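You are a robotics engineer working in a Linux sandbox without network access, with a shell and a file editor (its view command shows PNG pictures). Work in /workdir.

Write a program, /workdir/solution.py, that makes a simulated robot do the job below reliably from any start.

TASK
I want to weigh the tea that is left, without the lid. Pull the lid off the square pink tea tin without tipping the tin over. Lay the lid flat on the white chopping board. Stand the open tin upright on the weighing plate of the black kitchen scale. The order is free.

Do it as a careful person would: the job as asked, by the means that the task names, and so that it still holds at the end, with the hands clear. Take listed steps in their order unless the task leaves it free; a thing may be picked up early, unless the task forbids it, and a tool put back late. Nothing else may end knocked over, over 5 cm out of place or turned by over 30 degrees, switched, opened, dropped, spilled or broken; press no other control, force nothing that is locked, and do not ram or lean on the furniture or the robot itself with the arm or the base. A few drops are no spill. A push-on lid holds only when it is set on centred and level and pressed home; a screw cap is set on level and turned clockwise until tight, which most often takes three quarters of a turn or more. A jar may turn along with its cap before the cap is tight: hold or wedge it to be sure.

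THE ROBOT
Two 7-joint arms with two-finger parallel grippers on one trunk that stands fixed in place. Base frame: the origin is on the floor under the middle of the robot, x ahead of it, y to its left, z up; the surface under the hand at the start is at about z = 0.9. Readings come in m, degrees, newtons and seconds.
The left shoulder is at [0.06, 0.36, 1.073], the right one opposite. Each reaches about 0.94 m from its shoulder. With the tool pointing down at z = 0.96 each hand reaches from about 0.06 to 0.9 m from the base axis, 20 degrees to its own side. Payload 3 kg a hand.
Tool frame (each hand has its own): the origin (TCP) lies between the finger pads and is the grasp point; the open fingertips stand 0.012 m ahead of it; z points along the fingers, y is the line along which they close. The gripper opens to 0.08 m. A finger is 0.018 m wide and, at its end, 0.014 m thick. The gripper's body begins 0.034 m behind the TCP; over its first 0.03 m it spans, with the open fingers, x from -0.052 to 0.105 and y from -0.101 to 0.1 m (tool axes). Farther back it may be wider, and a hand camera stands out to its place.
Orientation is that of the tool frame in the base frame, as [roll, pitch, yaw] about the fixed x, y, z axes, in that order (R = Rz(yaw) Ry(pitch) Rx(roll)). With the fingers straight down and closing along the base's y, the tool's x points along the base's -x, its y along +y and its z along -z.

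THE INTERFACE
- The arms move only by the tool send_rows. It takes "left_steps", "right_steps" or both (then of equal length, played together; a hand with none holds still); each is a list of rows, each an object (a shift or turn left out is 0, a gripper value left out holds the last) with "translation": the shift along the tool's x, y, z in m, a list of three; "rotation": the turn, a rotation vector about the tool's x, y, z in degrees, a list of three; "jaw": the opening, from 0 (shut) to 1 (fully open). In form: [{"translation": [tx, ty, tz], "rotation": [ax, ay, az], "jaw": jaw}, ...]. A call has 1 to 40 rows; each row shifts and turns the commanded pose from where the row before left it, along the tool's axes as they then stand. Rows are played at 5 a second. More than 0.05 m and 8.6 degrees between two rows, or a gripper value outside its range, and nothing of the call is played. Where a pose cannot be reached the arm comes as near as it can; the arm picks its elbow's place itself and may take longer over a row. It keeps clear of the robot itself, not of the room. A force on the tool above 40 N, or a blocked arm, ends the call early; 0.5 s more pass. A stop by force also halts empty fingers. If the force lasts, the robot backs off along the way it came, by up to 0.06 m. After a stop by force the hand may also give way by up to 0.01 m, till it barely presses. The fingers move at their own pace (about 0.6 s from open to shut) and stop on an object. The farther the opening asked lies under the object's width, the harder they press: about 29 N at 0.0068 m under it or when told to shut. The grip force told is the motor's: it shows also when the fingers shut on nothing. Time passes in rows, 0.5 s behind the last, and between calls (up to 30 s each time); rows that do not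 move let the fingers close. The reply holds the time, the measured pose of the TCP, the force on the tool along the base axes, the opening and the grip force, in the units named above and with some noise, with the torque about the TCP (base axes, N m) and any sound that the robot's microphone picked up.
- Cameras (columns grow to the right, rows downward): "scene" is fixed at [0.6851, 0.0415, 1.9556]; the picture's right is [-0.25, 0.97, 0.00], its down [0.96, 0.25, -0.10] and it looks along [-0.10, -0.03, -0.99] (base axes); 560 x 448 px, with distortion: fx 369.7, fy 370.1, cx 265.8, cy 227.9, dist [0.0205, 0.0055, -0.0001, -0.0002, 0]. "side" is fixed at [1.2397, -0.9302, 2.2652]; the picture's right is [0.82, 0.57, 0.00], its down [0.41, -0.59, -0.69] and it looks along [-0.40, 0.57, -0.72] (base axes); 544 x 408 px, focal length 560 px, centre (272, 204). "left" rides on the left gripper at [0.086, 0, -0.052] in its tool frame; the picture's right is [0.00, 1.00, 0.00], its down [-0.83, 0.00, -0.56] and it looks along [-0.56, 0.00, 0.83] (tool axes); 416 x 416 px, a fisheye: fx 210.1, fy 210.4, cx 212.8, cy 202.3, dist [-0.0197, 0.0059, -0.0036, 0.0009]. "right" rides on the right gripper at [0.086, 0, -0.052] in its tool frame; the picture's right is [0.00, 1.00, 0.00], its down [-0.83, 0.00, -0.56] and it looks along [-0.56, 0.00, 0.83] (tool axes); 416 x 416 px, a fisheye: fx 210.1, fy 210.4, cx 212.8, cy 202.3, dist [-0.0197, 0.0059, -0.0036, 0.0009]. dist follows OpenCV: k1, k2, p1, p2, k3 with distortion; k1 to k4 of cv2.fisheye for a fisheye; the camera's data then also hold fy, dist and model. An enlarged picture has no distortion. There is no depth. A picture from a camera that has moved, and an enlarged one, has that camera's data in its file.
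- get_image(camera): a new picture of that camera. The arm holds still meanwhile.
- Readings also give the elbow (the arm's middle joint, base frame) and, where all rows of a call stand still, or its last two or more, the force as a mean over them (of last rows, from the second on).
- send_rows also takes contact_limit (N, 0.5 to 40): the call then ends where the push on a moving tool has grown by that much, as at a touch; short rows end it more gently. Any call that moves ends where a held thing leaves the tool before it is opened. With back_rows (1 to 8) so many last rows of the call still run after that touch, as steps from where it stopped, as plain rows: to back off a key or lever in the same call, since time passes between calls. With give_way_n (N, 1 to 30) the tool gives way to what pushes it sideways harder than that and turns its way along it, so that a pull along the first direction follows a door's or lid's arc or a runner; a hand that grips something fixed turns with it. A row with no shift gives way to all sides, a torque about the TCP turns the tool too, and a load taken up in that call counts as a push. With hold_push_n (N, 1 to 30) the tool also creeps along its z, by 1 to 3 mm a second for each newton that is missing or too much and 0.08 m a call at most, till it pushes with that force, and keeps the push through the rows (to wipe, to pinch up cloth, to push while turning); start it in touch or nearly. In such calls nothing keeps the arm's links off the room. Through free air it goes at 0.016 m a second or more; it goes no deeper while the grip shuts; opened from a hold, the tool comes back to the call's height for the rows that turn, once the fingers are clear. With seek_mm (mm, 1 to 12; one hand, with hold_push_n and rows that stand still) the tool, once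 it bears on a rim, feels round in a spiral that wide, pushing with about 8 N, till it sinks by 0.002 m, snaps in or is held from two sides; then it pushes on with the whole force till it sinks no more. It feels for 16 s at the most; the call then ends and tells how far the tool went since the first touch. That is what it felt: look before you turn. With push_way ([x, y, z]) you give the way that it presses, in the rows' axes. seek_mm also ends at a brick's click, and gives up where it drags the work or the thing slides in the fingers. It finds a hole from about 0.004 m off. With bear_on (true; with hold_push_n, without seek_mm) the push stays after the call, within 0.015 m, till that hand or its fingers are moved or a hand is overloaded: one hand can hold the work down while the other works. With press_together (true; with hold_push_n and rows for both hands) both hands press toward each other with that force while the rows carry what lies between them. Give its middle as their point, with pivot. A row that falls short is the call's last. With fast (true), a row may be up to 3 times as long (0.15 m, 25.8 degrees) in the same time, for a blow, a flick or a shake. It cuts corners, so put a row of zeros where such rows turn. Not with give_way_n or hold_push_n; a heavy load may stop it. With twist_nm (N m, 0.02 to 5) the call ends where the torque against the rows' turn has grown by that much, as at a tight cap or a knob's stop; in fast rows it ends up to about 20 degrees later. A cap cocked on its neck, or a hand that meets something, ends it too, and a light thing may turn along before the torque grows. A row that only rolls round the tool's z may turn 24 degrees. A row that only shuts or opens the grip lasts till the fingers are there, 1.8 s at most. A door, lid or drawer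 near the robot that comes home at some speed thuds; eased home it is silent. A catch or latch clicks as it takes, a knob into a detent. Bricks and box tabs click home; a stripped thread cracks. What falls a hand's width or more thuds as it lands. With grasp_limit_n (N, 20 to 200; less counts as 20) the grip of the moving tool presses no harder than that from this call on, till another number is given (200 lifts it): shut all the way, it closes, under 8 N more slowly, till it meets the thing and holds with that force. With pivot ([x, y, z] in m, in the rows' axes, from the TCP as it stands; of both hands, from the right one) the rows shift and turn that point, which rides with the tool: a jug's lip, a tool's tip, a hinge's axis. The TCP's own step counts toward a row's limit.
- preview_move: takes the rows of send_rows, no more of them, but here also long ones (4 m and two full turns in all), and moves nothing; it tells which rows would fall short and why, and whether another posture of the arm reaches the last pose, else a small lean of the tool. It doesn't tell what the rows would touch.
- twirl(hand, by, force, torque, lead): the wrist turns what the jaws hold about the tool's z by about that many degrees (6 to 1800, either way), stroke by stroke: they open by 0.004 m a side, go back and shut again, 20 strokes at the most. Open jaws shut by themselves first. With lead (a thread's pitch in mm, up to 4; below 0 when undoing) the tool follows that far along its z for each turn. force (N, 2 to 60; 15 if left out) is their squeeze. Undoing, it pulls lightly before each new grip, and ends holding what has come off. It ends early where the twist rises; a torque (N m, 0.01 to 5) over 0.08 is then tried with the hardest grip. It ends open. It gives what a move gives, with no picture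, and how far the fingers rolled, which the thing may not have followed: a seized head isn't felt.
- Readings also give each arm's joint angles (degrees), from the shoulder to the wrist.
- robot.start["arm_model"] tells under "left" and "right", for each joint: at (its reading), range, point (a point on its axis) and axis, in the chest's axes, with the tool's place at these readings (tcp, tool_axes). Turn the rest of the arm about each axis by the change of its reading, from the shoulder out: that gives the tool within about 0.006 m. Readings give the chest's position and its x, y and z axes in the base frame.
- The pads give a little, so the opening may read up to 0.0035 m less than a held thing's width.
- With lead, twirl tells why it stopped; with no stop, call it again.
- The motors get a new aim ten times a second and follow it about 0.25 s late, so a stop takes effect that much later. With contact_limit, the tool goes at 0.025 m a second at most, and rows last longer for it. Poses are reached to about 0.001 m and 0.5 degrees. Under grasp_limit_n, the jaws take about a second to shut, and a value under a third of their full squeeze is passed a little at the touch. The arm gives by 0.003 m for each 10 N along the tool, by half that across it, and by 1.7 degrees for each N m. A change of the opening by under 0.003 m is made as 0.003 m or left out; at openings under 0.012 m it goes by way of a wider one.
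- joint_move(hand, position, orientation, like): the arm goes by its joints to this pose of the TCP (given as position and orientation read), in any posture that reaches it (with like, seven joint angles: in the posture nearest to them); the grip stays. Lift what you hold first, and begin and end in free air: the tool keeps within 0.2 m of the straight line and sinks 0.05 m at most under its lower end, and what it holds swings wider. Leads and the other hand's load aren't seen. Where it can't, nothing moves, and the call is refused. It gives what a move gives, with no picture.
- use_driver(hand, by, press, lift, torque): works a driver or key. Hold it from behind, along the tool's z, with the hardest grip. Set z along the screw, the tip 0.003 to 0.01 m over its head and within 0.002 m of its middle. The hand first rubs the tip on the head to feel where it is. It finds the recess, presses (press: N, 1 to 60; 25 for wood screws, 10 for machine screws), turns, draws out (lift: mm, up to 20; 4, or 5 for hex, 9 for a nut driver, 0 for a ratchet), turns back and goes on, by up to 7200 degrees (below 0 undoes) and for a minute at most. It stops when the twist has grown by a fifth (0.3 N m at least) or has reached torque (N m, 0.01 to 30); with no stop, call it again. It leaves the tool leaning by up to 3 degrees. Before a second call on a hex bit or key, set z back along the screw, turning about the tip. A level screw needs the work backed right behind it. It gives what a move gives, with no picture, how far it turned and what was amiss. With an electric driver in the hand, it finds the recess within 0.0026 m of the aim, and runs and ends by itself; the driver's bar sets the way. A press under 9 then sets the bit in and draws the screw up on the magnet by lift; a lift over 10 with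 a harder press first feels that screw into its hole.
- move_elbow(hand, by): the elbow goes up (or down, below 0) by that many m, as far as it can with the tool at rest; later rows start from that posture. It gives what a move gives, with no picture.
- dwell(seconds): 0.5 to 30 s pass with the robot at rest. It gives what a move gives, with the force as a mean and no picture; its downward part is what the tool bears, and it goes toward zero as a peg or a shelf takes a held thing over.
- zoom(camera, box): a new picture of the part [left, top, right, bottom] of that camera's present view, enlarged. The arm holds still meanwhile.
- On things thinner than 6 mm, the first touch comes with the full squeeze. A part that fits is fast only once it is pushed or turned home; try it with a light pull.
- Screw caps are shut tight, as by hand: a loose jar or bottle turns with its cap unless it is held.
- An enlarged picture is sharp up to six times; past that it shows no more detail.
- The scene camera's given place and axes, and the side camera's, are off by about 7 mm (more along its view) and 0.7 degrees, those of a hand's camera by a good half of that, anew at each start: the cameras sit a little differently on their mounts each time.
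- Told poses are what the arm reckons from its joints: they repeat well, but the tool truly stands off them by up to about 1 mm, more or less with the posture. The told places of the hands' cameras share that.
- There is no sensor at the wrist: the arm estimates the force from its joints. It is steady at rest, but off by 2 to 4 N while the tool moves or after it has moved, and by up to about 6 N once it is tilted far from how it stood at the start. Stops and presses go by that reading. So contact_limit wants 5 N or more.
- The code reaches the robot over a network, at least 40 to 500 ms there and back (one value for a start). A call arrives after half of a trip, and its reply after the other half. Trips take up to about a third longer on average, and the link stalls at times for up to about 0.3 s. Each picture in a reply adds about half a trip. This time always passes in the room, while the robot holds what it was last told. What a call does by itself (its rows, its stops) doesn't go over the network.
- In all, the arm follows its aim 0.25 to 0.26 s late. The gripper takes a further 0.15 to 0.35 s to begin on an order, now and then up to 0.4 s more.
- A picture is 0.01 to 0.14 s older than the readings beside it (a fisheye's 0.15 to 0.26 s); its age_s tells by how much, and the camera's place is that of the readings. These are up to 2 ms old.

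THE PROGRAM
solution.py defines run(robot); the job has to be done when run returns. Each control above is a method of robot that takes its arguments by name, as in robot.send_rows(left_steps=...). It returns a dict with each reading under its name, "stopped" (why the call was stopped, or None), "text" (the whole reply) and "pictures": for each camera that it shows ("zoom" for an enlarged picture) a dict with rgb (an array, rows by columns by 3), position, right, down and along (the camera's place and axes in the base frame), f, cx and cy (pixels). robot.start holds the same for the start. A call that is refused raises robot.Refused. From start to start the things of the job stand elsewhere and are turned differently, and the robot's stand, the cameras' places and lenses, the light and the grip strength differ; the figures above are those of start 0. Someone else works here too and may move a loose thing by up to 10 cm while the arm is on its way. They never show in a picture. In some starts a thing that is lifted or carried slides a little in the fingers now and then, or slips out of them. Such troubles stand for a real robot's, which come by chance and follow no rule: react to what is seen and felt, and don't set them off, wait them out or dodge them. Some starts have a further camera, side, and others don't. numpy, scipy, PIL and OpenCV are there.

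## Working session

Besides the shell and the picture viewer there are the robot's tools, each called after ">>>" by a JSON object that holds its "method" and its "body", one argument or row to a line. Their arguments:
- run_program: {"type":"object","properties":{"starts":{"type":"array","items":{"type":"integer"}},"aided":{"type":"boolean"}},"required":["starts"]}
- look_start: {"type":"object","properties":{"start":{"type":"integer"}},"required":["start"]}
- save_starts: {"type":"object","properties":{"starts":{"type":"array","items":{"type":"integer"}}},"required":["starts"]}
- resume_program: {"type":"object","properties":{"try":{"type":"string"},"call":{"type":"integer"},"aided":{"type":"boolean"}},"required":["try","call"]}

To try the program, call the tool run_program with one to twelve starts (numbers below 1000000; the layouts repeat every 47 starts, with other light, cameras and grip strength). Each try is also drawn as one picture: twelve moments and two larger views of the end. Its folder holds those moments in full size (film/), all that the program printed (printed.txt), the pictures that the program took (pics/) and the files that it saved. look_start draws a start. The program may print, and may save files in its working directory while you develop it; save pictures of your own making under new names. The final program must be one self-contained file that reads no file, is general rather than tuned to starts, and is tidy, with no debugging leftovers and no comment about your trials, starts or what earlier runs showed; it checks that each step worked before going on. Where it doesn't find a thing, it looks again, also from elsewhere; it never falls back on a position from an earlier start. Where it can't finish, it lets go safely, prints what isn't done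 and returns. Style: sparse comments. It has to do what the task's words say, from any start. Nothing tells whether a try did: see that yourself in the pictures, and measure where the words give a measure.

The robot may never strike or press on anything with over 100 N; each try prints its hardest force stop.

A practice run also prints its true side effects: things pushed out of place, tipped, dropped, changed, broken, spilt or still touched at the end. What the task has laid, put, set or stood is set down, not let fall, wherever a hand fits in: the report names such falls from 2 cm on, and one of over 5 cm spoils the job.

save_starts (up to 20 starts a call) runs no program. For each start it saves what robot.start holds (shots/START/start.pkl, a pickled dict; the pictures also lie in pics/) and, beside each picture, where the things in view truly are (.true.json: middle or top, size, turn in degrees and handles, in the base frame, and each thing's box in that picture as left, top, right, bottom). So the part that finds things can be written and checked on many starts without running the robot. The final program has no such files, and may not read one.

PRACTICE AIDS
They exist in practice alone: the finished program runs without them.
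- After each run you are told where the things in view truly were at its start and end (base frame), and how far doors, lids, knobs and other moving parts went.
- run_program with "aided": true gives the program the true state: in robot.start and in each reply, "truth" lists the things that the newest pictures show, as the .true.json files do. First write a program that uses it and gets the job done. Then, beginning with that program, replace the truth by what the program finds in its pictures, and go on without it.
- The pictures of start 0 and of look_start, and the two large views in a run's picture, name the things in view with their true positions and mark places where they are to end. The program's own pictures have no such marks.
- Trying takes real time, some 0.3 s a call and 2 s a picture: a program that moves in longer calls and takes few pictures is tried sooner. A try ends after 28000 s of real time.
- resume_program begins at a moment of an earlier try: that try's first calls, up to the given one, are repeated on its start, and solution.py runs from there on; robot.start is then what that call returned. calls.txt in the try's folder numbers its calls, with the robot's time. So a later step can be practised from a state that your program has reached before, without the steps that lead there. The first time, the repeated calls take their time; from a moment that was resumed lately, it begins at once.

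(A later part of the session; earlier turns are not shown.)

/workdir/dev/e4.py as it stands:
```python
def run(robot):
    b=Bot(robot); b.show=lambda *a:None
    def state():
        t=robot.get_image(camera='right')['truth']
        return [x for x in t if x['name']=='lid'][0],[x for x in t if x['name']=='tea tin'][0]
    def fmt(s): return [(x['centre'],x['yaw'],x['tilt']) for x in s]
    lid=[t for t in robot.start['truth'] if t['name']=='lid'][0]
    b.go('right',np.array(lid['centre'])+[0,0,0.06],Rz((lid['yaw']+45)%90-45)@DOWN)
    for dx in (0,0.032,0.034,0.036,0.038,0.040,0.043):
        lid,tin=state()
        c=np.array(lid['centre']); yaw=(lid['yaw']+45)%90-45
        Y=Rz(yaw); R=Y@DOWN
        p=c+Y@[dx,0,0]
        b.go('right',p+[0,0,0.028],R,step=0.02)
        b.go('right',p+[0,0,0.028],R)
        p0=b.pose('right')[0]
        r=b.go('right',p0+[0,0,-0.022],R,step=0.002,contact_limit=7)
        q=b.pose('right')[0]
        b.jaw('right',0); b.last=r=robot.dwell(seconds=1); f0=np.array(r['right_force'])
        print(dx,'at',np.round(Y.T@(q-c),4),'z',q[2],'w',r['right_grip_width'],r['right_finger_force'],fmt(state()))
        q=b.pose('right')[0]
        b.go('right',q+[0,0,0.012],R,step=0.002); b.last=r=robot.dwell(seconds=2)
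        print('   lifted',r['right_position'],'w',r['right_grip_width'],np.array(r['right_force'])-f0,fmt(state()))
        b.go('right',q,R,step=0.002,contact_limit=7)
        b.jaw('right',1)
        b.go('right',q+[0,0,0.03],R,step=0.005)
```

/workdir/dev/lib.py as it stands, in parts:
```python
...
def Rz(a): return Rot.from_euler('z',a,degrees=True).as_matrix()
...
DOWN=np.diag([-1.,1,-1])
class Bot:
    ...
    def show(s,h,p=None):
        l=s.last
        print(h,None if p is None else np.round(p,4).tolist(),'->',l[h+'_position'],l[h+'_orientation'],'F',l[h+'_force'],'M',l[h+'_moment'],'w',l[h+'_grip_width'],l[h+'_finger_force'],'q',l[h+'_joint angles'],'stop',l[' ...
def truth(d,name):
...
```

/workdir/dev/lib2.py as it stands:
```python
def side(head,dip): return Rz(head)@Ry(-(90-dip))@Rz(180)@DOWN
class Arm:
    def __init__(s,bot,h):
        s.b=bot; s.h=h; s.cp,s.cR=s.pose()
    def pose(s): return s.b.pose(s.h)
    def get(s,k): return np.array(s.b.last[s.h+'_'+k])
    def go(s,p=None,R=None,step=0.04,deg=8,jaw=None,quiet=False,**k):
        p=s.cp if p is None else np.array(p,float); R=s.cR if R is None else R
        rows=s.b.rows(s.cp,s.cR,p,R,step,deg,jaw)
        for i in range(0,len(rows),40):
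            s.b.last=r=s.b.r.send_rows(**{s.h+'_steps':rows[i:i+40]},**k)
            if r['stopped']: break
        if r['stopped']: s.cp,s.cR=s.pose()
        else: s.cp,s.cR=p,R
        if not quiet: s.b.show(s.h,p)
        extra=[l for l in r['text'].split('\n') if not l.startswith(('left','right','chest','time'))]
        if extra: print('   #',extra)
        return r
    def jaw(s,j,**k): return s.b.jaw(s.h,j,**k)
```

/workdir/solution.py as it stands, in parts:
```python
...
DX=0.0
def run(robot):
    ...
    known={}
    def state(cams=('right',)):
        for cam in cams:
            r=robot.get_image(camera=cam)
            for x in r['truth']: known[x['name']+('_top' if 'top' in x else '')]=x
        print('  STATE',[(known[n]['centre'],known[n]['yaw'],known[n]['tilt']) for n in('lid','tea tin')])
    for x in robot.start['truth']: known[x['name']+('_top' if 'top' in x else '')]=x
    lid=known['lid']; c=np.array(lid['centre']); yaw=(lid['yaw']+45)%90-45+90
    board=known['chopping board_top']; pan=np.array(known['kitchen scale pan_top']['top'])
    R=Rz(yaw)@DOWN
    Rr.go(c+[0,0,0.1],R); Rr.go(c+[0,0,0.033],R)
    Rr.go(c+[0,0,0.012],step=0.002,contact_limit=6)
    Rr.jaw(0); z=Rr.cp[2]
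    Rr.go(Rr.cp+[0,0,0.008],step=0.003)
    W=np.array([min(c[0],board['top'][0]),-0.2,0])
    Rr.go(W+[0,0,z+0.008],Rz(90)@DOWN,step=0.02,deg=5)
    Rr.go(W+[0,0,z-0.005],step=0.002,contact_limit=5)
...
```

View /workdir/dev/c.png

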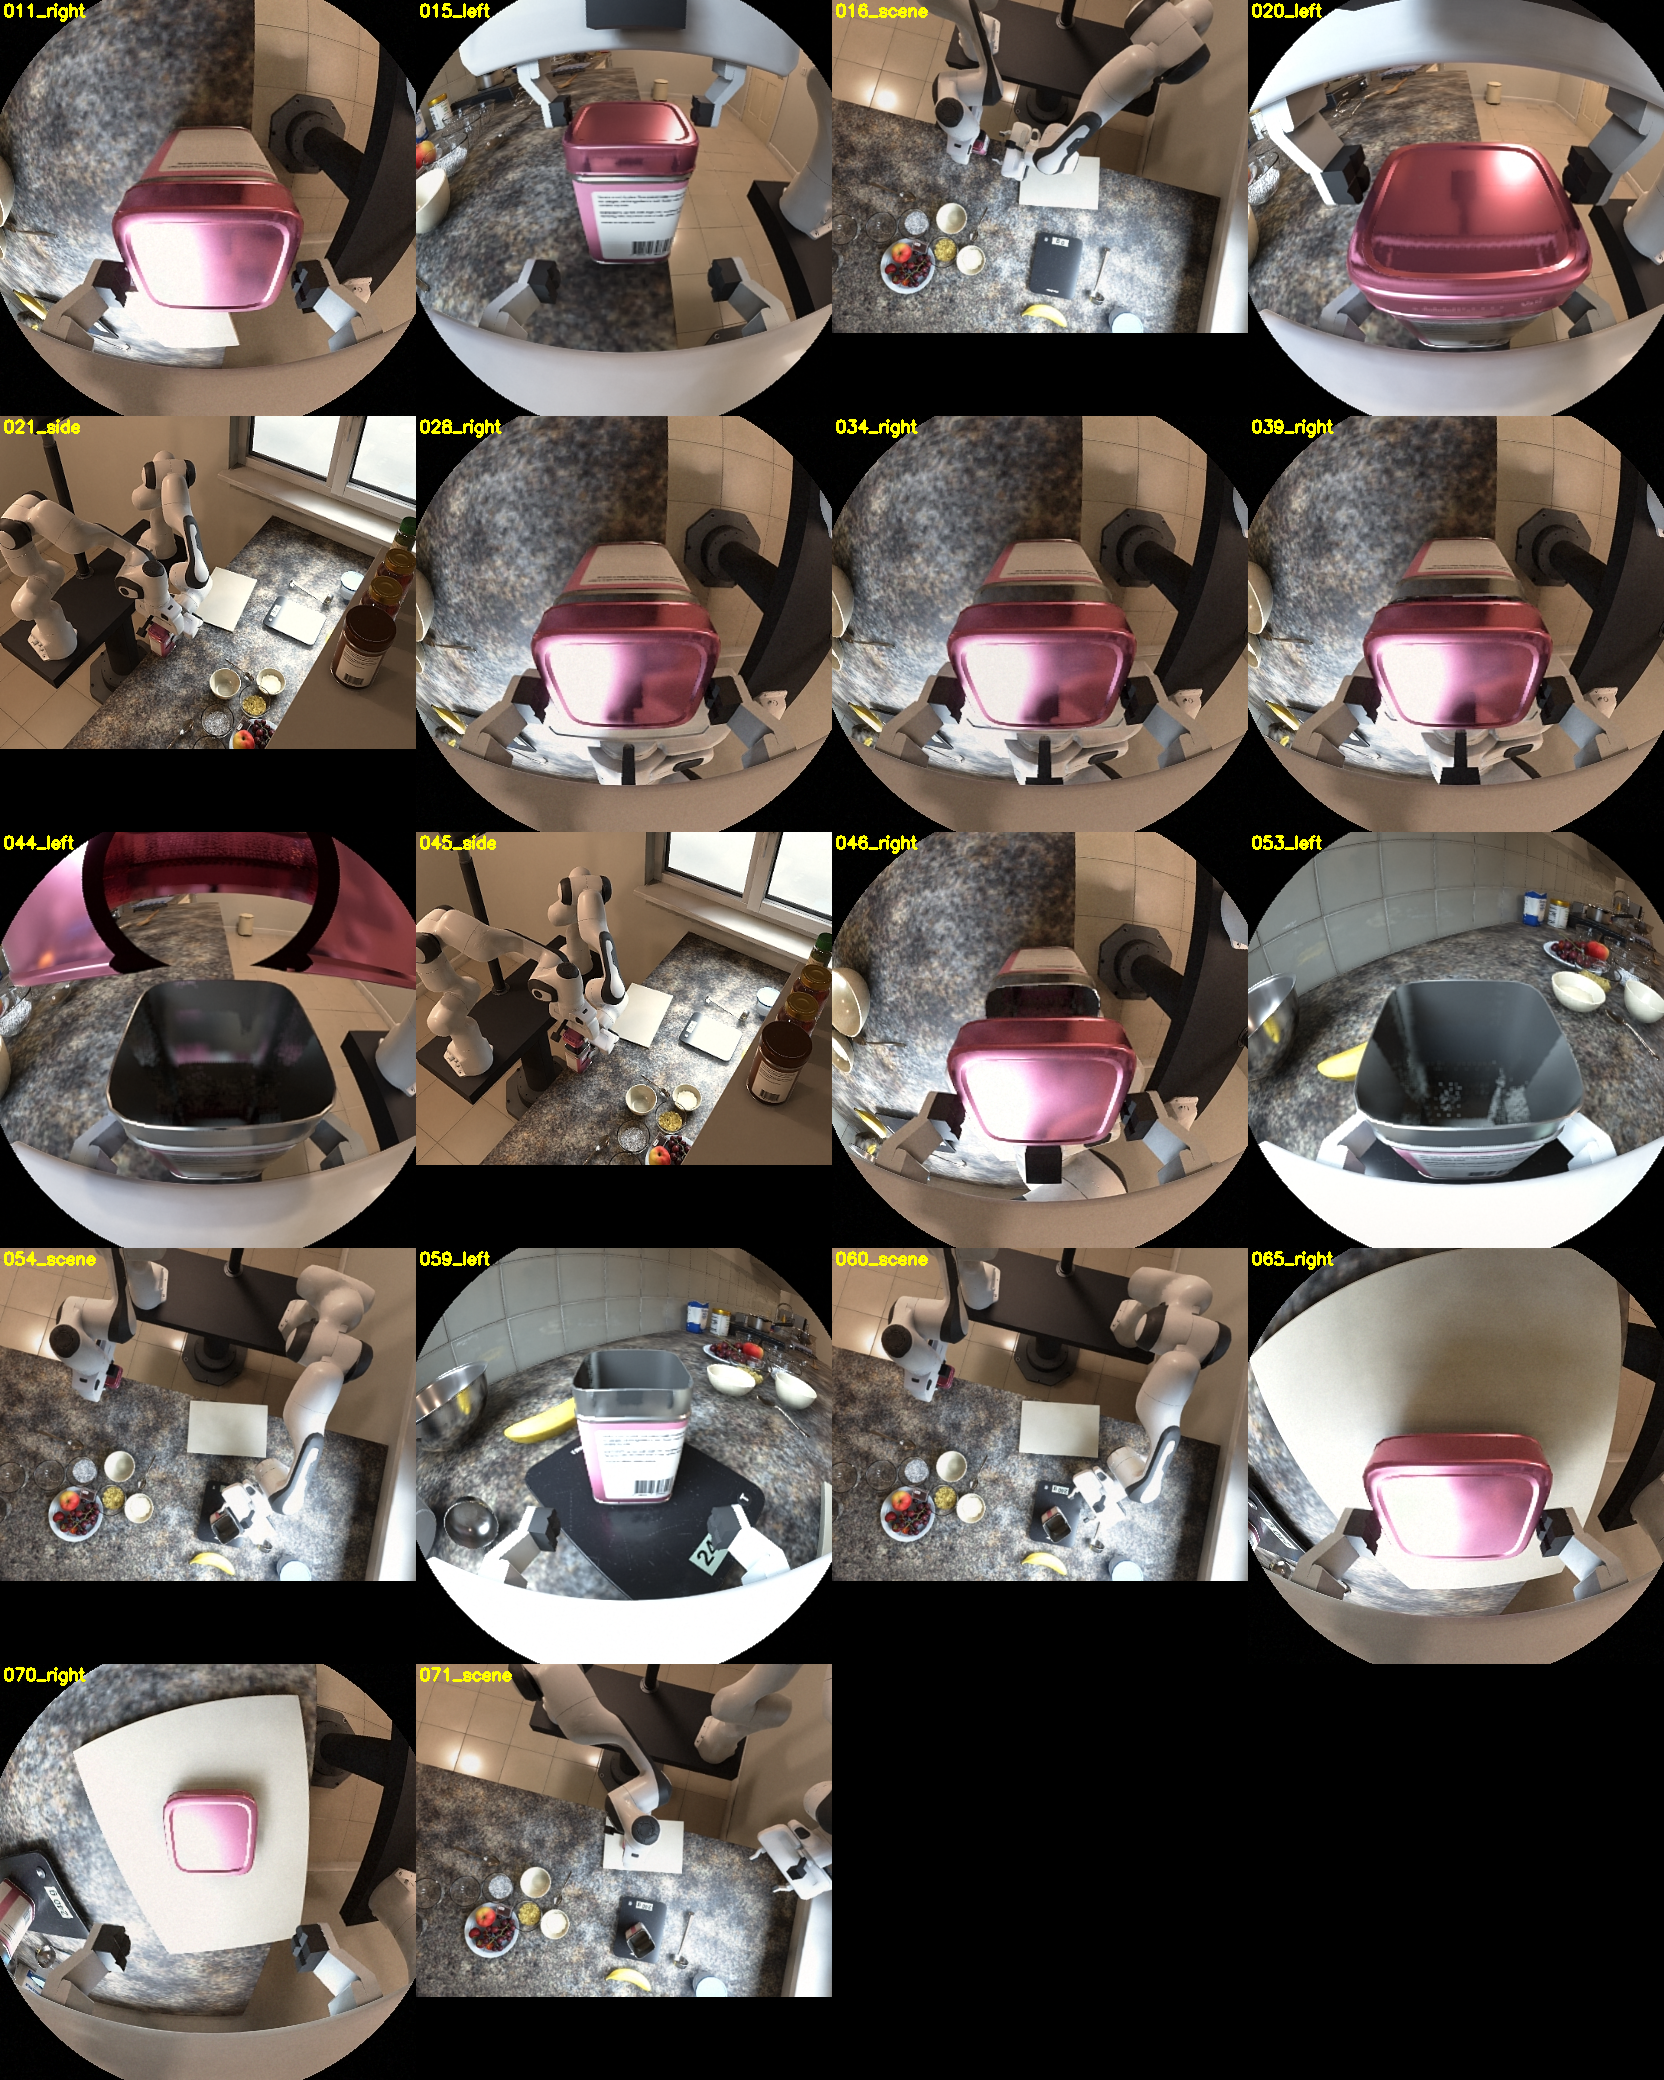

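```bash
cd /workdir; cat > dev/e6.py <<'E'
def run(robot):
    b=Bot(robot); L=Arm(b,'left'); Rr=Arm(b,'right')
    known={}; tag=['start']; prev={}
    def upd(r):
        for x in r['truth']: known[x['name']+('_top' if 'top' in x else '')]=x
    def show(h,p=None):
        l=b.last; upd(l)
        P,R=b.pose(h); n='lid' if h=='right' else 'tea tin'
        rel=np.round(R.T@(np.array(known[n]['centre'])-P)*1000).astype(int).tolist()
        s=l['stopped']; extra=[x for x in l['text'].split('\n') if not x.startswith(('left','right','chest','time','stopped'))]
        print(f"{l['time_s']:.0f}",tag[0],h[0],np.round(P,3).tolist(),'w',l[h+'_grip_width'],'Fz',l[h+'_force'][2],'rel',rel,known[n]['yaw'],known[n]['tilt'],'' if not s else ('touch'+s[s.find('asked')+5:s.find(';')] if 'asked' in s else s),extra or '')
        for k in ('chopping board','kitchen scale pan_top'):
            v=known[k].get('centre',known[k].get('top'))
            if k in prev and np.abs(np.subtract(v,prev[k])).max()>0.002: print('   MOVED',k,prev[k],v,known[k]['yaw'])
            prev[k]=v
    b.show=show
    def state(cams=('scene',)):
        for cam in cams: upd(robot.get_image(camera=cam))
    upd(robot.start)
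    for i in range(3):
        lid=known['lid']; c=np.array(lid['centre']); yaw=(lid['yaw']+45)%90-45+90
        R=Rz(yaw)@DOWN
        Rr.go(c+[0,0,0.1],R); Rr.go(c+[0,0,0.033],R); state(('right',))
        if np.linalg.norm(known['lid']['centre']-c)<0.002: break
        print('   MOVED tin',c,known['lid']['centre'])
    tag[0]='A'
    Rr.go(c+[0,0,0.012],step=0.002,contact_limit=6)
    Rr.jaw(0); z=Rr.cp[2]
    tag[0]='carry'
    Rr.go(Rr.cp+[0,0,0.008],step=0.003)
    W=np.array([min(c[0],known['chopping board_top']['top'][0]),-0.21,0])
    Rr.go(W+[0,0,z+0.008],Rz(90)@DOWN,step=0.02,deg=5)
    Rr.go(W+[0,0,z-0.005],step=0.002,contact_limit=5)
    Rr.jaw(1); Rr.go(Rr.cp+[0,0,0.02],step=0.01); state(('right',))
    c=np.array(known['lid']['centre']); W=c*[1,1,0]
    tag[0]='B'
    Rr.go(c+[0,-0.034,0.03]); Rr.go(c+[0,-0.034,0.006],step=0.003,contact_limit=6)
    S=side(-90,3); tag[0]='side'
    L.go(W+[0,0.2,1.1],S); L.go(W+[0,0.09,0.972],S)
    L.go(W+[0,0.014,0.972],S,step=0.005,contact_limit=8)
    L.jaw(0)
    Rr.jaw(0); tag[0]='pull'
    Rr.go(Rr.cp+[0,0,0.022],step=0.002); state(('left','right'))
    Rr.go(Rr.cp+[0,-0.1,0.004],step=0.02); state()
    tag[0]='tin'
    L.go(L.cp+[0,0,0.03],step=0.01)
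    zc=L.cp[2]
    L.go([0.6,-0.05,zc],side(-78,3),step=0.02)
    L.go([0.62,0.1,zc],side(-65,3),step=0.02); state()
    pan=np.array(known['kitchen scale pan_top']['top'])
    S=side(-40,3)
    L.go(np.r_[pan[:2]-0.014*Rz(-40)[:2,0],zc],S,step=0.02)
    L.go(L.cp+[0,0,-0.02],step=0.002,contact_limit=5)
    L.jaw(1)
    L.go(L.cp-0.08*Rz(-40)[:,0],step=0.01)
    L.go([0.6,0.45,1.2],side(-42,30)); state()
    bt=np.array(known['chopping board_top']['top']); tag[0]='lid'
    T=bt+[0,-0.07,0]
    Rr.go(np.r_[T[:2],1.03],step=0.02); Rr.go(np.r_[T[:2],0.945],step=0.02)
    Rr.go(np.r_[T[:2],0.92],step=0.002,contact_limit=5)
    Rr.jaw(1); Rr.go(Rr.cp+[0,0,0.1],step=0.02)
E
sed -i "s/        if extra: print('   #',extra)//" dev/lib2.py
cat dev/lib.py dev/lib2.py dev/e6.py > solution.py
```

```text
(no output)
```

>>> {"method": "run_program", "body": {
  "starts": [1,2,3,4],
  "aided": true
}}

```text
start 1: the program ran to its end; ended at 69 s after 38 calls; force stops 0; side effects: none; picture: runs/007_start1/film.png
truly, at the start (base frame, m): tea tin middle [0.601, -0.33, 0.956], turned 136.0 degrees; lid middle [0.601, -0.33, 1.007], turned 136.0 degrees; chopping board top [0.538, 0.115, 0.912], turned -96.0 degrees; kitchen scale pan top [0.858, 0.151, 0.918], turned -86.0 degrees; chopping board middle [0.538, 0.115, 0.906], turned -96.0 degrees; kitchen scale tare button middle [0.758, 0.089, 0.919], slid to -0.0 (shut 0.0, open 0.002); kitchen scale middle [0.84, 0.15, 0.909], turned -86.0 degrees; teaspoon middle [0.768, -0.165, 0.907], turned -10.0 degrees
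truly, at the end (base frame, m): tea tin middle [0.589, -0.335, 0.956], turned 132.0 degrees; lid middle [0.589, -0.335, 1.008], turned 131.0 degrees; chopping board top [0.534, 0.115, 0.912], turned -97.0 degrees; kitchen scale pan top [0.858, 0.151, 0.918], turned -86.0 degrees; chopping board middle [0.534, 0.115, 0.906], turned -97.0 degrees; kitchen scale tare button middle [0.758, 0.089, 0.919], slid to -0.0 (shut 0.0, open 0.002); kitchen scale middle [0.84, 0.15, 0.909], turned -86.0 degrees; teaspoon middle [0.768, -0.165, 0.907], turned -10.0 degrees; deep china bowl middle [0.768, -0.262, 0.926], turned -90.0 degrees; ladle middle [0.83, 0.315, 0.93], turned -2.0 degrees; cream china bowl middle [0.895, -0.156, 0.919], turned -90.0 degrees; food tub lid middle [0.97, 0.425, 0.97], turned -90.0 degrees
truly, parts that move: kitchen scale tare button slides from 0 (shut) to 2 (open) mm: -0 at the start, -0 to -0 on the way, -0 at the end; top counter drawer slides from 0 (shut) to 475 (open) mm: 0 at the start, 0 to 0 on the way, 0 at the end
 -0.33, 1.107] w 0.0799 Fz 0.1 rel [0, 0, 100] 136.0 0  
3 start r [0.601, -0.33, 1.039] w 0.0799 Fz 0.3 rel [0, 0, 32] 136.0 0  
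6 A r [0.601, -0.33, 1.028] w 0.0799 Fz 1.5 rel [0, 0, 21] 136.0 0 touch 
7 A r [0.601, -0.33, 1.028] w 0.0 Fz 0.6 rel [-1, -1, 21] 136.0 0  
8 carry r [0.601, -0.33, 1.036] w 0.0 Fz -2.4 rel [-1, -1, 29] 136.0 0  
11 carry r [0.538, -0.21, 1.036] w 0.0 Fz 0.7 rel [120, -64, 29] 136.0 0  
13 carry r [0.538, -0.21, 1.023] w 0.0 Fz 1.3 rel [121, -64, 16] 136.0 0  
14 carry r [0.538, -0.21, 1.023] w 0.0799 Fz 1.2 rel [121, -64, 16] 136.0 0  
16 carry r [0.538, -0.21, 1.042] w 0.0799 Fz -2.0 rel [121, -64, 36] 136.0 0  
17 B r [0.602, -0.364, 1.036] w 0.0799 Fz -0.6 rel [-34, 0, 29] 136.0 0  
20 B r [0.602, -0.364, 1.013] w 0.0799 Fz 2.1 rel [-34, 0, 6] 136.0 0  
23 side l [0.602, -0.129, 1.099] w 0.0799 Fz -1.5 rel [-133, 0, 208] 136.0 0  
25 side l [0.601, -0.24, 0.972] w 0.0799 Fz 0.0 rel [-11, -1, 91] 136.0 0  
29 side l [0.602, -0.315, 0.971] w 0.0799 Fz -1.0 rel [-14, 0, 23] 136.0 0  
31 side l [0.604, -0.307, 0.96] w 0.0 Fz -15.0 rel [18, -3, 64] 146.0 35  
32 side r [0.603, -0.372, 1.019] w 0.0734 Fz 11.3 rel [-32, -1, 3] 141.0 33  ['heard: pop']
35 pull r [0.602, -0.367, 1.036] w 0.0725 Fz 3.5 rel [-33, -1, 11] 149.0 51  
36 pull r [0.602, -0.398, 1.035] w 0.0535 Fz -0.6 rel [-41, 0, 6] 145.0 19 stopped in row 3 (right hand): the held thing left the tool; the commanded pose is now the measured one 
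38 tin l [0.606, -0.303, 0.991] w 0.0 Fz -15.4 rel [-7, 1, 65] 143.0 15  
41 tin l [0.599, -0.049, 1.0] w 0.0 Fz 0.3 rel [-30, 68, 279] 132.0 0  
43 tin l [0.62, 0.101, 1.001] w 0.0 Fz -1.1 rel [-23, 211, 385] 132.0 0  
46 tin l [0.848, 0.16, 1.0] w 0.0 Fz -0.7 rel [-38, 545, 125] 132.0 0  
49 tin l [0.847, 0.16, 0.981] w 0.0 Fz 0.8 rel [-18, 544, 124] 132.0 0  
50 tin l [0.847, 0.16, 0.981] w 0.0797 Fz 0.7 rel [-18, 544, 124] 132.0 0  
52 tin l [0.786, 0.211, 0.981] w 0.0797 Fz -0.4 rel [-14, 544, 203] 132.0 0  
55 tin l [0.6, 0.451, 1.199] w 0.0797 Fz -1.1 rel [46, 590, 571] 132.0 0  
60 lid r [0.54, 0.044, 1.03] w 0.0 Fz 0.0 rel [379, -50, 25] 131.0 0  
62 lid r [0.539, 0.044, 0.945] w 0.0 Fz 0.8 rel [379, -51, -61] 131.0 0  
65 lid r [0.54, 0.044, 0.924] w 0.0 Fz 0.3 rel [379, -50, -82] 131.0 0 touch 
67 lid r [0.54, 0.044, 0.924] w 0.0794 Fz -0.4 rel [379, -50, -81] 131.0 0  
   MOVED chopping board [0.538, 0.115, 0.906] [0.534, 0.115, 0.906] -97.0
68 lid r [0.539, 0.043, 1.024] w 0.0797 Fz -0.5 rel [378, -50, 18] 131.0 0

start 2: the program ran to its end; ended at 65 s after 38 calls; force stops 0; side effects: none; picture: runs/007_start2/film.png
truly, at the start (base frame, m): tea tin middle [0.489, -0.397, 0.956], turned -89.0 degrees; lid middle [0.489, -0.397, 1.007], turned -89.0 degrees; chopping board top [0.481, 0.091, 0.912], turned 101.0 degrees; kitchen scale pan top [0.808, 0.201, 0.918], turned -86.0 degrees; chopping board middle [0.481, 0.091, 0.906], turned 101.0 degrees; spoon middle [0.682, -0.465, 0.909], turned 85.0 degrees; kitchen scale tare button middle [0.708, 0.139, 0.919], slid to -0.0 (shut 0.0, open 0.002); teaspoon middle [0.718, -0.115, 0.907], turned -10.0 degrees; deep china bowl middle [0.718, -0.212, 0.926], turned -90.0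 degrees; glass sugar bowl middle [0.77, -0.339, 0.926], turned -90.0 degrees
truly, at the end (base frame, m): tea tin middle [0.806, 0.204, 0.974], turned -40.0 degrees; lid middle [0.48, 0.056, 0.921], turned -90.0 degrees; chopping board top [0.481, 0.091, 0.912], turned 101.0 degrees; kitchen scale pan top [0.808, 0.201, 0.918], turned -86.0 degrees; chopping board middle [0.481, 0.091, 0.906], turned 101.0 degrees; kitchen scale tare button middle [0.708, 0.139, 0.919], slid to -0.0 (shut 0.0, open 0.002); teaspoon middle [0.718, -0.115, 0.907], turned -10.0 degrees; deep china bowl middle [0.718, -0.212, 0.926], turned -90.0 degrees; ladle middle [0.78, 0.365, 0.93], turned -2.0 degrees; kitchen scale middle [0.79, 0.2, 0.909], turned -86.0 degrees; food tub lid middle [0.92, 0.475, 0.97], turned -90.0 degrees; cream china bowl middle [0.845, -0.107, 0.919], turned -90.0 degrees; food tub middle [0.92, 0.475, 0.935], turned -90.0 degrees; smoked glass bowl middle [0.839, -0.209, 0.926], turned -90.0 degrees
truly, parts that move: kitchen scale tare button slides from 0 (shut) to 2 (open) mm: -0 at the start, -0 to -0 on the way, -0 at the end; top counter drawer slides from 0 (shut) to 475 (open) mm: 0 at the start, 0 to 0 on the way, 0 at the end
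3 start r [0.489, -0.397, 1.106] w 0.08 Fz 1.5 rel [0, 0, 99] -89.0 0  
4 start r [0.489, -0.397, 1.04] w 0.08 Fz 0.6 rel [0, 0, 33] -89.0 0  
6 A r [0.489, -0.397, 1.026] w 0.08 Fz 2.2 rel [0, 0, 19] -89.0 0 touch 
8 A r [0.489, -0.397, 1.026] w 0.077 Fz 2.0 rel [0, 0, 19] -89.0 0  
9 carry r [0.489, -0.397, 1.034] w 0.077 Fz -2.0 rel [0, 0, 19] -89.0 0  
12 carry r [0.482, -0.21, 1.034] w 0.077 Fz -2.4 rel [0, 1, 18] -90.0 0  
14 carry r [0.481, -0.21, 1.026] w 0.077 Fz -3.8 rel [0, 0, 19] -90.0 0 touch 
15 carry r [0.481, -0.21, 1.026] w 0.08 Fz -1.2 rel [0, 0, 19] -90.0 0  
16 carry r [0.481, -0.21, 1.046] w 0.08 Fz 0.4 rel [1, 0, 40] -90.0 0  
17 B r [0.481, -0.245, 1.037] w 0.08 Fz 2.5 rel [-34, 0, 30] -90.0 0  
20 B r [0.481, -0.245, 1.013] w 0.08 Fz 0.8 rel [-34, 0, 5] -90.0 0  
23 side l [0.481, -0.011, 1.1] w 0.08 Fz 1.5 rel [-134, -1, 207] -90.0 0  
25 side l [0.481, -0.121, 0.972] w 0.08 Fz -0.7 rel [-11, 0, 91] -90.0 0  
29 side l [0.481, -0.196, 0.971] w 0.08 Fz -2.3 rel [-15, 0, 16] -90.0 0  
30 side l [0.481, -0.196, 0.971] w 0.0733 Fz -2.2 rel [-15, 0, 16] -90.0 0  
32 side r [0.481, -0.245, 1.013] w 0.077 Fz 0.5 rel [-34, 0, 6] -90.0 0  
35 pull r [0.481, -0.244, 1.034] w 0.077 Fz 0.6 rel [-33, 0, 5] -90.0 0  ['heard: pop']
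37 pull r [0.48, -0.345, 1.037] w 0.077 Fz 0.8 rel [-34, 0, 5] -90.0 0  
38 tin l [0.481, -0.196, 1.001] w 0.0733 Fz -4.3 rel [-14, 0, 16] -90.0 0  
41 tin l [0.6, -0.049, 1.001] w 0.0735 Fz -1.3 rel [-14, 0, 15] -78.0 0  
43 tin l [0.62, 0.101, 1.001] w 0.0733 Fz -2.2 rel [-14, 0, 15] -65.0 0  
46 tin l [0.797, 0.211, 1.002] w 0.0733 Fz -1.8 rel [-20, 0, 15] -40.0 3  
47 tin l [0.797, 0.21, 0.997] w 0.0733 Fz 1.8 rel [-20, 0, 15] -40.0 3 touch 
49 tin l [0.797, 0.21, 0.997] w 0.08 Fz 2.2 rel [-22, -1, 12] -40.0 0  
51 tin l [0.736, 0.263, 0.998] w 0.08 Fz 0.3 rel [-19, 0, 93] -40.0 0  
53 tin l [0.6, 0.45, 1.201] w 0.08 Fz -2.3 rel [-35, 45, 389] -40.0 0  
58 lid r [0.48, 0.022, 1.029] w 0.077 Fz -0.1 rel [-34, 0, 6] -90.0 0  
59 lid r [0.48, 0.023, 0.943] w 0.077 Fz 0.5 rel [-33, 0, 5] -90.0 0  
62 lid r [0.481, 0.023, 0.926] w 0.077 Fz 1.9 rel [-33, 0, 5] -90.0 0 touch 
63 lid r [0.48, 0.022, 0.926] w 0.08 Fz 1.2 rel [-34, 0, 5] -90.0 0  
65 lid r [0.48, 0.022, 1.027] w 0.08 Fz 1.0 rel [-35, 0, 106] -90.0 0

start 3: the program ran to its end; ended at 72 s after 38 calls; force stops 0; side effects: banana was pushed out of place; scale was pushed out of place; picture: runs/007_start3/film.png
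truly, at the start (base frame, m): tea tin middle [0.555, -0.27, 0.956], turned -103.0 degrees; lid middle [0.555, -0.27, 1.007], turned -103.0 degrees; chopping board top [0.542, 0.09, 0.912], turned -103.0 degrees; kitchen scale pan top [0.858, 0.201, 0.918], turned -86.0 degrees; chopping board middle [0.542, 0.09, 0.906], turned -103.0 degrees; kitchen scale tare button middle [0.758, 0.139, 0.919], slid to -0.0 (shut 0.0, open 0.002); deep china bowl middle [0.768, -0.212, 0.926], turned -90.0 degrees; spoon middle [0.732, -0.465, 0.909], turned 85.0 degrees; kitchen scale middle [0.84, 0.2, 0.909], turned -86.0 degrees; glass sugar bowl middle [0.82, -0.338, 0.926], turned -90.0 degrees
truly, at the end (base frame, m): tea tin middle [0.845, 0.207, 0.956], turned -44.0 degrees; lid middle [0.844, 0.207, 1.008], turned -44.0 degrees; chopping board top [0.541, 0.09, 0.912], turned -103.0 degrees; kitchen scale pan top [0.99, 0.293, 0.918], turned -58.0 degrees; chopping board middle [0.541, 0.09, 0.906], turned -103.0 degrees; teaspoon middle [0.768, -0.115, 0.907], turned -10.0 degrees; deep china bowl middle [0.768, -0.212, 0.926], turned -90.0 degrees; cream china bowl middle [0.895, -0.106, 0.919], turned -90.0 degrees; ladle middle [0.83, 0.371, 0.93], turned -2.0 degrees; smoked glass bowl middle [0.889, -0.208, 0.926], turned -90.0 degrees; food tub lid middle [0.97, 0.475, 0.97], turned -90.0 degrees; kitchen scale tare button middle [0.931, 0.191, 0.919], slid to -0.0 (shut 0.0, open 0.002)
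truly, parts that move: kitchen scale tare button slides from 0 (shut) to 2 (open) mm: -0 at the start, -0 to -0 on the way, -0 at the end; top counter drawer slides from 0 (shut) to 475 (open) mm: 0 at the start, 0 to 0 on the way, 0 at the end
 0.0799 Fz 0.7 rel [0, 0, 100] -103.0 0  
4 start r [0.555, -0.27, 1.04] w 0.0799 Fz 0.5 rel [0, 0, 33] -103.0 0  
7 A r [0.555, -0.27, 1.026] w 0.0799 Fz 1.3 rel [0, 0, 19] -103.0 0 touch 
9 A r [0.555, -0.27, 1.026] w 0.077 Fz 1.3 rel [0, 0, 19] -104.0 0  
10 carry r [0.555, -0.27, 1.033] w 0.077 Fz -2.1 rel [0, 1, 18] -104.0 0  
12 carry r [0.541, -0.211, 1.034] w 0.077 Fz -1.2 rel [-1, 0, 19] -91.0 0  
14 carry r [0.542, -0.21, 1.026] w 0.077 Fz -0.7 rel [0, 0, 19] -90.0 0 touch 
15 carry r [0.542, -0.21, 1.026] w 0.0799 Fz 1.9 rel [-1, 0, 19] -90.0 0  
16 carry r [0.542, -0.21, 1.046] w 0.0799 Fz 0.7 rel [-1, 0, 39] -90.0 0  
18 B r [0.542, -0.243, 1.037] w 0.0799 Fz 0.8 rel [-34, 0, 30] -90.0 0  
20 B r [0.542, -0.243, 1.013] w 0.0799 Fz 2.6 rel [-34, -1, 6] -90.0 0  
24 side l [0.542, -0.009, 1.1] w 0.0799 Fz -0.6 rel [-133, 0, 208] -90.0 0  
26 side l [0.542, -0.119, 0.972] w 0.0799 Fz -1.2 rel [-12, 0, 91] -90.0 0  
30 side l [0.542, -0.195, 0.971] w 0.0799 Fz -1.7 rel [-15, 0, 15] -90.0 0  
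32 side l [0.542, -0.194, 0.972] w 0.0734 Fz -1.6 rel [-15, 0, 15] -90.0 0  
33 side r [0.542, -0.244, 1.013] w 0.0768 Fz 1.1 rel [-34, 0, 6] -90.0 0  
37 pull r [0.542, -0.243, 1.034] w 0.0749 Fz -0.3 rel [-36, 1, 18] -90.0 12  ['heard: pop']
39 pull r [0.542, -0.284, 1.036] w 0.0168 Fz 1.1 rel [-75, -1, 28] -90.0 0 stopped in row 3 (right hand): the held thing left the tool; the commanded pose is now the measured one 
41 tin l [0.542, -0.194, 1.002] w 0.0734 Fz -5.0 rel [-14, 0, 15] -90.0 0  
44 tin l [0.599, -0.049, 1.002] w 0.0734 Fz -2.4 rel [-14, 0, 15] -78.0 0  
46 tin l [0.62, 0.101, 1.002] w 0.0742 Fz 0.2 rel [-33, 0, 16] -65.0 0  
50 tin l [0.847, 0.21, 1.002] w 0.0749 Fz 2.5 rel [-36, 3, 11] -40.0 10  
   MOVED kitchen scale pan_top [0.858, 0.201, 0.918] [0.99, 0.293, 0.918] -58.0
52 tin l [0.847, 0.209, 0.998] w 0.0744 Fz 3.8 rel [-35, 2, 12] -40.0 9 touch 
53 tin l [0.847, 0.21, 0.998] w 0.0799 Fz 4.0 rel [-40, 3, 7] -40.0 2  
56 tin l [0.786, 0.262, 0.998] w 0.0799 Fz 2.0 rel [-38, 5, 83] -44.0 0  
59 tin l [0.6, 0.452, 1.2] w 0.0799 Fz 1.7 rel [-38, 19, 422] -44.0 0  
63 lid r [0.541, 0.02, 1.03] w 0.0 Fz 0.7 rel [-186, -303, 23] -44.0 0  
65 lid r [0.542, 0.02, 0.945] w 0.0 Fz 1.1 rel [-186, -303, -62] -44.0 0  
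68 lid r [0.542, 0.02, 0.924] w 0.0 Fz 2.7 rel [-186, -303, -83] -44.0 0 touch 
70 lid r [0.542, 0.02, 0.924] w 0.0799 Fz 2.3 rel [-186, -303, -83] -44.0 0  
72 lid r [0.542, 0.019, 1.024] w 0.0799 Fz 0.8 rel [-187, -303, 17] -44.0 0

start 4: the program ran to its end; ended at 65 s after 38 calls; force stops 0; side effects: none; picture: runs/007_start4/film.png
truly, at the start (base frame, m): tea tin middle [0.564, -0.144, 0.956], turned -169.0 degrees; lid middle [0.564, -0.144, 1.007], turned -169.0 degrees; chopping board top [0.58, 0.07, 0.912], turned -90.0 degrees; kitchen scale pan top [0.858, 0.151, 0.918], turned -86.0 degrees; deep china bowl middle [0.768, -0.262, 0.926], turned -90.0 degrees; chopping board middle [0.58, 0.07, 0.906], turned -90.0 degrees; kitchen scale tare button middle [0.758, 0.089, 0.919], slid to -0.0 (shut 0.0, open 0.002); teaspoon middle [0.768, -0.165, 0.907], turned -10.0 degrees; kitchen scale middle [0.84, 0.15, 0.909], turned -86.0 degrees; glass sugar bowl middle [0.82, -0.389, 0.926], turned -90.0 degrees; spoon middle [0.732, -0.515, 0.909], turned 85.0 degrees; ladle middle [0.83, 0.315, 0.93], turned -2.0 degrees; smoked glass bowl middle [0.889, -0.259, 0.926], turned -90.0 degrees; saffron box lid middle [0.897, -0.349, 0.93], turned -92.0 degrees; saffron box middle [0.896, -0.348, 0.925], turned -92.0 degrees; cream china bowl middle [0.895, -0.157, 0.919], turned -90.0 degrees
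truly, at the end (base frame, m): tea tin middle [0.858, 0.152, 0.974], turned -130.0 degrees; lid middle [0.581, 0.034, 0.921], turned -180.0 degrees; chopping board top [0.58, 0.07, 0.912], turned -90.0 degrees; kitchen scale pan top [0.858, 0.151, 0.918], turned -86.0 degrees; chopping board middle [0.58, 0.07, 0.906], turned -90.0 degrees; kitchen scale tare button middle [0.758, 0.089, 0.919], slid to -0.0 (shut 0.0, open 0.002); teaspoon middle [0.768, -0.165, 0.907], turned -10.0 degrees; kitchen scale middle [0.84, 0.15, 0.909], turned -86.0 degrees; deep china bowl middle [0.768, -0.262, 0.926], turned -90.0 degrees; cream china bowl middle [0.895, -0.157, 0.919], turned -90.0 degrees; ladle middle [0.83, 0.315, 0.93], turned -2.0 degrees; smoked glass bowl middle [0.889, -0.259, 0.926], turned -90.0 degrees; food tub lid middle [0.97, 0.425, 0.97], turned -90.0 degrees
truly, parts that move: kitchen scale tare button slides from 0 (shut) to 2 (open) mm: -0 at the start, -0 to -0 on the way, -0 at the end; top counter drawer slides from 0 (shut) to 475 (open) mm: 0 at the start, 0 to 0 on the way, 0 at the end
3 start r [0.564, -0.144, 1.108] w 0.08 Fz -1.0 rel [0, 1, 101] -169.0 0  
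4 start r [0.564, -0.144, 1.04] w 0.08 Fz 0.8 rel [0, 0, 33] -169.0 0  
7 A r [0.564, -0.144, 1.026] w 0.08 Fz 0.9 rel [0, 0, 18] -169.0 0 touch 
9 A r [0.564, -0.144, 1.026] w 0.0769 Fz 0.4 rel [0, 0, 18] -169.0 0  
10 carry r [0.564, -0.144, 1.033] w 0.0769 Fz -3.4 rel [0, 0, 18] -169.0 0  
11 carry r [0.564, -0.21, 1.034] w 0.0769 Fz -4.3 rel [0, 0, 19] -180.0 0  
13 carry r [0.564, -0.21, 1.026] w 0.0769 Fz -4.2 rel [0, 0, 19] -180.0 0 touch 
14 carry r [0.564, -0.21, 1.026] w 0.08 Fz -1.6 rel [0, 1, 19] -180.0 0  
15 carry r [0.564, -0.21, 1.046] w 0.08 Fz -2.2 rel [0, 1, 39] -180.0 0  
16 B r [0.563, -0.243, 1.037] w 0.08 Fz 0.0 rel [-33, 0, 30] -180.0 0  
19 B r [0.563, -0.244, 1.013] w 0.08 Fz -2.2 rel [-33, 0, 6] -180.0 0  
22 side l [0.563, -0.011, 1.1] w 0.08 Fz 0.5 rel [-134, 0, 206] -180.0 0  
24 side l [0.563, -0.121, 0.972] w 0.08 Fz -0.2 rel [-12, 0, 90] -180.0 0  
28 side l [0.563, -0.196, 0.971] w 0.08 Fz -0.6 rel [-14, 0, 15] -180.0 0  
29 side l [0.563, -0.195, 0.971] w 0.0735 Fz 0.2 rel [-14, 0, 15] -180.0 0  
31 side r [0.564, -0.244, 1.013] w 0.0771 Fz -0.7 rel [-34, 0, 6] -180.0 0  
34 pull r [0.563, -0.244, 1.035] w 0.0769 Fz -1.1 rel [-33, 0, 7] -180.0 0  ['heard: pop']
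36 pull r [0.563, -0.344, 1.039] w 0.0769 Fz -0.1 rel [-33, 0, 6] -180.0 0  
37 tin l [0.563, -0.196, 1.002] w 0.0735 Fz -2.1 rel [-14, 0, 16] -180.0 0  
39 tin l [0.6, -0.05, 1.001] w 0.0735 Fz -1.8 rel [-14, 0, 15] -168.0 0  
42 tin l [0.62, 0.101, 1.001] w 0.0735 Fz -2.1 rel [-13, 0, 16] -155.0 0  
44 tin l [0.847, 0.16, 1.002] w 0.0735 Fz -1.7 rel [-13, 0, 15] -130.0 0  
47 tin l [0.847, 0.161, 0.989] w 0.0735 Fz 1.0 rel [-13, 0, 15] -130.0 0 touch 
48 tin l [0.847, 0.161, 0.989] w 0.08 Fz 1.4 rel [-14, 0, 15] -130.0 0  
50 tin l [0.785, 0.212, 0.99] w 0.08 Fz 1.4 rel [-11, -1, 95] -130.0 0  
53 tin l [0.6, 0.449, 1.2] w 0.08 Fz 1.1 rel [1, 46, 451] -130.0 0  
57 lid r [0.581, 0.0, 1.03] w 0.0769 Fz -2.2 rel [-34, 0, 6] -180.0 0  
59 lid r [0.581, 0.0, 0.945] w 0.0769 Fz -0.1 rel [-34, 0, 6] -180.0 0  
62 lid r [0.581, 0.001, 0.927] w 0.0769 Fz 0.1 rel [-33, 0, 6] -180.0 0 touch 
63 lid r [0.581, 0.001, 0.927] w 0.08 Fz -0.4 rel [-33, 0, 6] -180.0 0  
65 lid r [0.581, -0.0, 1.028] w 0.08 Fz -0.6 rel [-34, 0, 107] -180.0 0
```

```bash
cd /workdir; cat > dev/e7.py <<'E'
def run(robot):
    log=open('log.txt','w')
    b=Bot(robot); L=Arm(b,'left'); Rr=Arm(b,'right')
    known={}; tag=['start']; prev={}
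    def upd(r):
        for x in r['truth']: known[x['name']+('_top' if 'top' in x else '')]=x
    def show(h,p=None):
        l=b.last; upd(l)
        P,R=b.pose(h); n='lid' if h=='right' else 'tea tin'
        rel=np.round(R.T@(np.array(known[n]['centre'])-P)*1000).astype(int)
        s=l['stopped']; extra=[x for x in l['text'].split('\n') if not x.startswith(('left','right','chest','time','stopped'))]
        if tag[0]!=prev.get('t') or np.abs(rel-prev['r']).max()>1 or s or extra:
            print(f"{l['time_s']:.1f}",tag[0],h[0],np.round(P,3).tolist(),'w',l[h+'_grip_width'],l[h+'_finger_force'],'Fz',l[h+'_force'][2],'rel',rel.tolist(),known[n]['yaw'],known[n]['tilt'],'' if not s else ('touch'+s[s.find('asked')+5:s.find(';')] if 'asked' in s else s[:70]),extra or '',file=log,flush=True)
            prev['t']=tag[0]; prev['r']=rel
    b.show=show
    def state(cams=('scene',)):
        for cam in cams: upd(robot.get_image(camera=cam))
    upd(robot.start)
    def grip(dx):
        tag[0]='grip'
        Rr.go(Rr.cp+[0,0,0.02],jaw=1); state(('right',))
        lid=known['lid']; c=np.array(lid['centre']); yaw=(lid['yaw']+45)%90-45+90
        R=Rz(yaw)@DOWN; c=c+R[:,0]*dx
        Rr.go(c+[0,0,0.033],R); Rr.go(c+[0,0,0.006],step=0.003,contact_limit=6)
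    Rr.go(np.array(known['lid']['centre'])+[0,0,0.1])
    grip(0); Rr.jaw(0); z=Rr.cp[2]; tag[0]='carry'
    Rr.go(Rr.cp+[0,0,0.008],step=0.003)
    W=np.array([known['chopping board_top']['top'][0],-0.21,0])
    Rr.go(W+[0,0,z+0.008],Rz(90)@DOWN,step=0.02,deg=5)
    Rr.go(W+[0,0,z-0.005],step=0.002,contact_limit=5)
    Rr.jaw(1); grip(DX)
    W=np.array(known['lid']['centre'])*[1,1,0]
    S=side(-90,0); tag[0]='side'
    L.go(W+[0,0.2,1.1],S); L.go(W+[0,0.09,0.972],S)
    L.go(W+[0,0.012,0.972],S,step=0.005,contact_limit=8)
    L.jaw(0); Rr.jaw(0); tag[0]='pull'
    for i in range(12): Rr.go(Rr.cp+[0,0,0.002])
    tag[0]='away'
    for i in range(6): Rr.go(Rr.cp+[0,-0.02,0])
    for i in range(5): Rr.go(Rr.cp+[0,0,-0.018])
    for i in range(40):
        tag[0]='lidcarry'
        r=Rr.go(Rr.cp+[0,0.02*(1 if i%8>3 else -1),0])
        if r['right_grip_width']<0.07:
            if known['lid']['centre'][2]>0.95: break
            grip(DX); Rr.jaw(0); Rr.go(Rr.cp+[0,0,0.03],step=0.01)
    tag[0]='tincarry'
    L.go(L.cp+[0,0,0.04],step=0.01); state(('left',))
    for i in range(60):
        L.go(L.cp+[0,0.02*(-1 if i%16>7 else 1),0])
        if known['tea tin']['centre'][2]<0.98: L.go(L.cp+[0,0,0.996-known['tea tin']['centre'][2]],step=0.01); state(('left',))
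E
(echo DX=0.012; cat dev/lib.py dev/lib2.py dev/e7.py) > solution.py
```

```text
(no output)
```

>>> {"method": "run_program", "body": {
  "starts": [2,3],
  "aided": true
}}

```text
start 2: the program ran to its end; ended at 207 s after 258 calls; force stops 0; side effects: tea tin/cap is still touched; picture: runs/008_start2/film.png
truly, at the start (base frame, m): tea tin middle [0.489, -0.397, 0.956], turned -89.0 degrees; lid middle [0.489, -0.397, 1.007], turned -89.0 degrees; chopping board top [0.481, 0.091, 0.912], turned 101.0 degrees; kitchen scale pan top [0.808, 0.201, 0.918], turned -86.0 degrees; chopping board middle [0.481, 0.091, 0.906], turned 101.0 degrees; spoon middle [0.682, -0.465, 0.909], turned 85.0 degrees; kitchen scale tare button middle [0.708, 0.139, 0.919], slid to -0.0 (shut 0.0, open 0.002); teaspoon middle [0.718, -0.115, 0.907], turned -10.0 degrees; deep china bowl middle [0.718, -0.212, 0.926], turned -90.0 degrees; glass sugar bowl middle [0.77, -0.339, 0.926], turned -90.0 degrees
truly, at the end (base frame, m): tea tin middle [0.46, -0.1, 0.963], turned -73.0 degrees; lid middle [0.479, -0.324, 0.938], turned -90.0 degrees; chopping board top [0.481, 0.091, 0.912], turned 101.0 degrees; kitchen scale pan top [0.808, 0.201, 0.918], turned -86.0 degrees; spoon middle [0.682, -0.465, 0.909], turned 85.0 degrees; top counter drawer middle [0.632, -0.4, 0.771], slid to 0.0 (shut 0.0, open 0.475); deep china bowl middle [0.718, -0.212, 0.926], turned -90.0 degrees; glass sugar bowl middle [0.77, -0.339, 0.926], turned -90.0 degrees; teaspoon middle [0.718, -0.115, 0.907], turned -10.0 degrees; fluted glass bowl middle [0.809, -0.444, 0.928], turned -90.0 degrees; second counter drawer middle [0.632, -0.4, 0.629], slid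 to 0.0 (shut 0.0, open 0.475); saffron box middle [0.846, -0.298, 0.925], turned -92.0 degrees; saffron box lid middle [0.847, -0.299, 0.93], turned -92.0 degrees; smoked glass bowl middle [0.839, -0.209, 0.926], turned -90.0 degrees; grape middle [0.875, -0.315, 0.914], turned -90.0 degrees; apple middle [0.88, -0.353, 0.944], turned -90.0 degrees
truly, parts that move: kitchen scale tare button slides from 0 (shut) to 2 (open) mm: -0 at the start, -0 to -0 on the way, -0 at the end; top counter drawer slides from 0 (shut) to 475 (open) mm: 0 at the start, 0 to 0 on the way, 0 at the end; second counter drawer slides from 0 (shut) to 475 (open) mm: 0 at the start, 0 to 0 on the way, 0 at the end

start 3: the program ran to its end; ended at 154 s after 144 calls; force stops 0; side effects: tea tin is still touched; tea tin/cap is still touched; picture: runs/008_start3/film.png
truly, at the start (base frame, m): tea tin middle [0.555, -0.27, 0.956], turned -103.0 degrees; lid middle [0.555, -0.27, 1.007], turned -103.0 degrees; chopping board top [0.542, 0.09, 0.912], turned -103.0 degrees; kitchen scale pan top [0.858, 0.201, 0.918], turned -86.0 degrees; chopping board middle [0.542, 0.09, 0.906], turned -103.0 degrees; kitchen scale tare button middle [0.758, 0.139, 0.919], slid to -0.0 (shut 0.0, open 0.002); deep china bowl middle [0.768, -0.212, 0.926], turned -90.0 degrees; spoon middle [0.732, -0.465, 0.909], turned 85.0 degrees; kitchen scale middle [0.84, 0.2, 0.909], turned -86.0 degrees; glass sugar bowl middle [0.82, -0.338, 0.926], turned -90.0 degrees
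truly, at the end (base frame, m): tea tin middle [0.542, -0.131, 0.997], turned -90.0 degrees; lid middle [0.542, -0.331, 0.939], turned -90.0 degrees; chopping board top [0.542, 0.09, 0.912], turned -103.0 degrees; kitchen scale pan top [0.858, 0.201, 0.918], turned -86.0 degrees; spoon middle [0.732, -0.465, 0.909], turned 85.0 degrees; chopping board middle [0.542, 0.09, 0.906], turned -103.0 degrees; top counter drawer middle [0.682, -0.4, 0.771], slid to 0.0 (shut 0.0, open 0.475); deep china bowl middle [0.768, -0.212, 0.926], turned -90.0 degrees; teaspoon middle [0.768, -0.115, 0.907], turned -10.0 degrees; glass sugar bowl middle [0.82, -0.338, 0.926], turned -90.0 degrees; fluted glass bowl middle [0.859, -0.443, 0.928], turned -90.0 degrees; kitchen scale tare button middle [0.758, 0.139, 0.919], slid to -0.0 (shut 0.0, open 0.002); saffron box middle [0.896, -0.298, 0.925], turned -92.0 degrees; saffron box lid middle [0.897, -0.299, 0.93], turned -92.0 degrees; second counter drawer middle [0.682, -0.4, 0.629], slid to 0.0 (shut 0.0, open 0.475); cream china bowl middle [0.895, -0.106, 0.919], turned -90.0 degrees
truly, parts that move: kitchen scale tare button slides from 0 (shut) to 2 (open) mm: -0 at the start, -0 to -0 on the way, -0 at the end; top counter drawer slides from 0 (shut) to 475 (open) mm: 0 at the start, 0 to 0 on the way, 0 at the end; second counter drawer slides from 0 (shut) to 475 (open) mm: 0 at the start, 0 to 0 on the way, 0 at the end
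```

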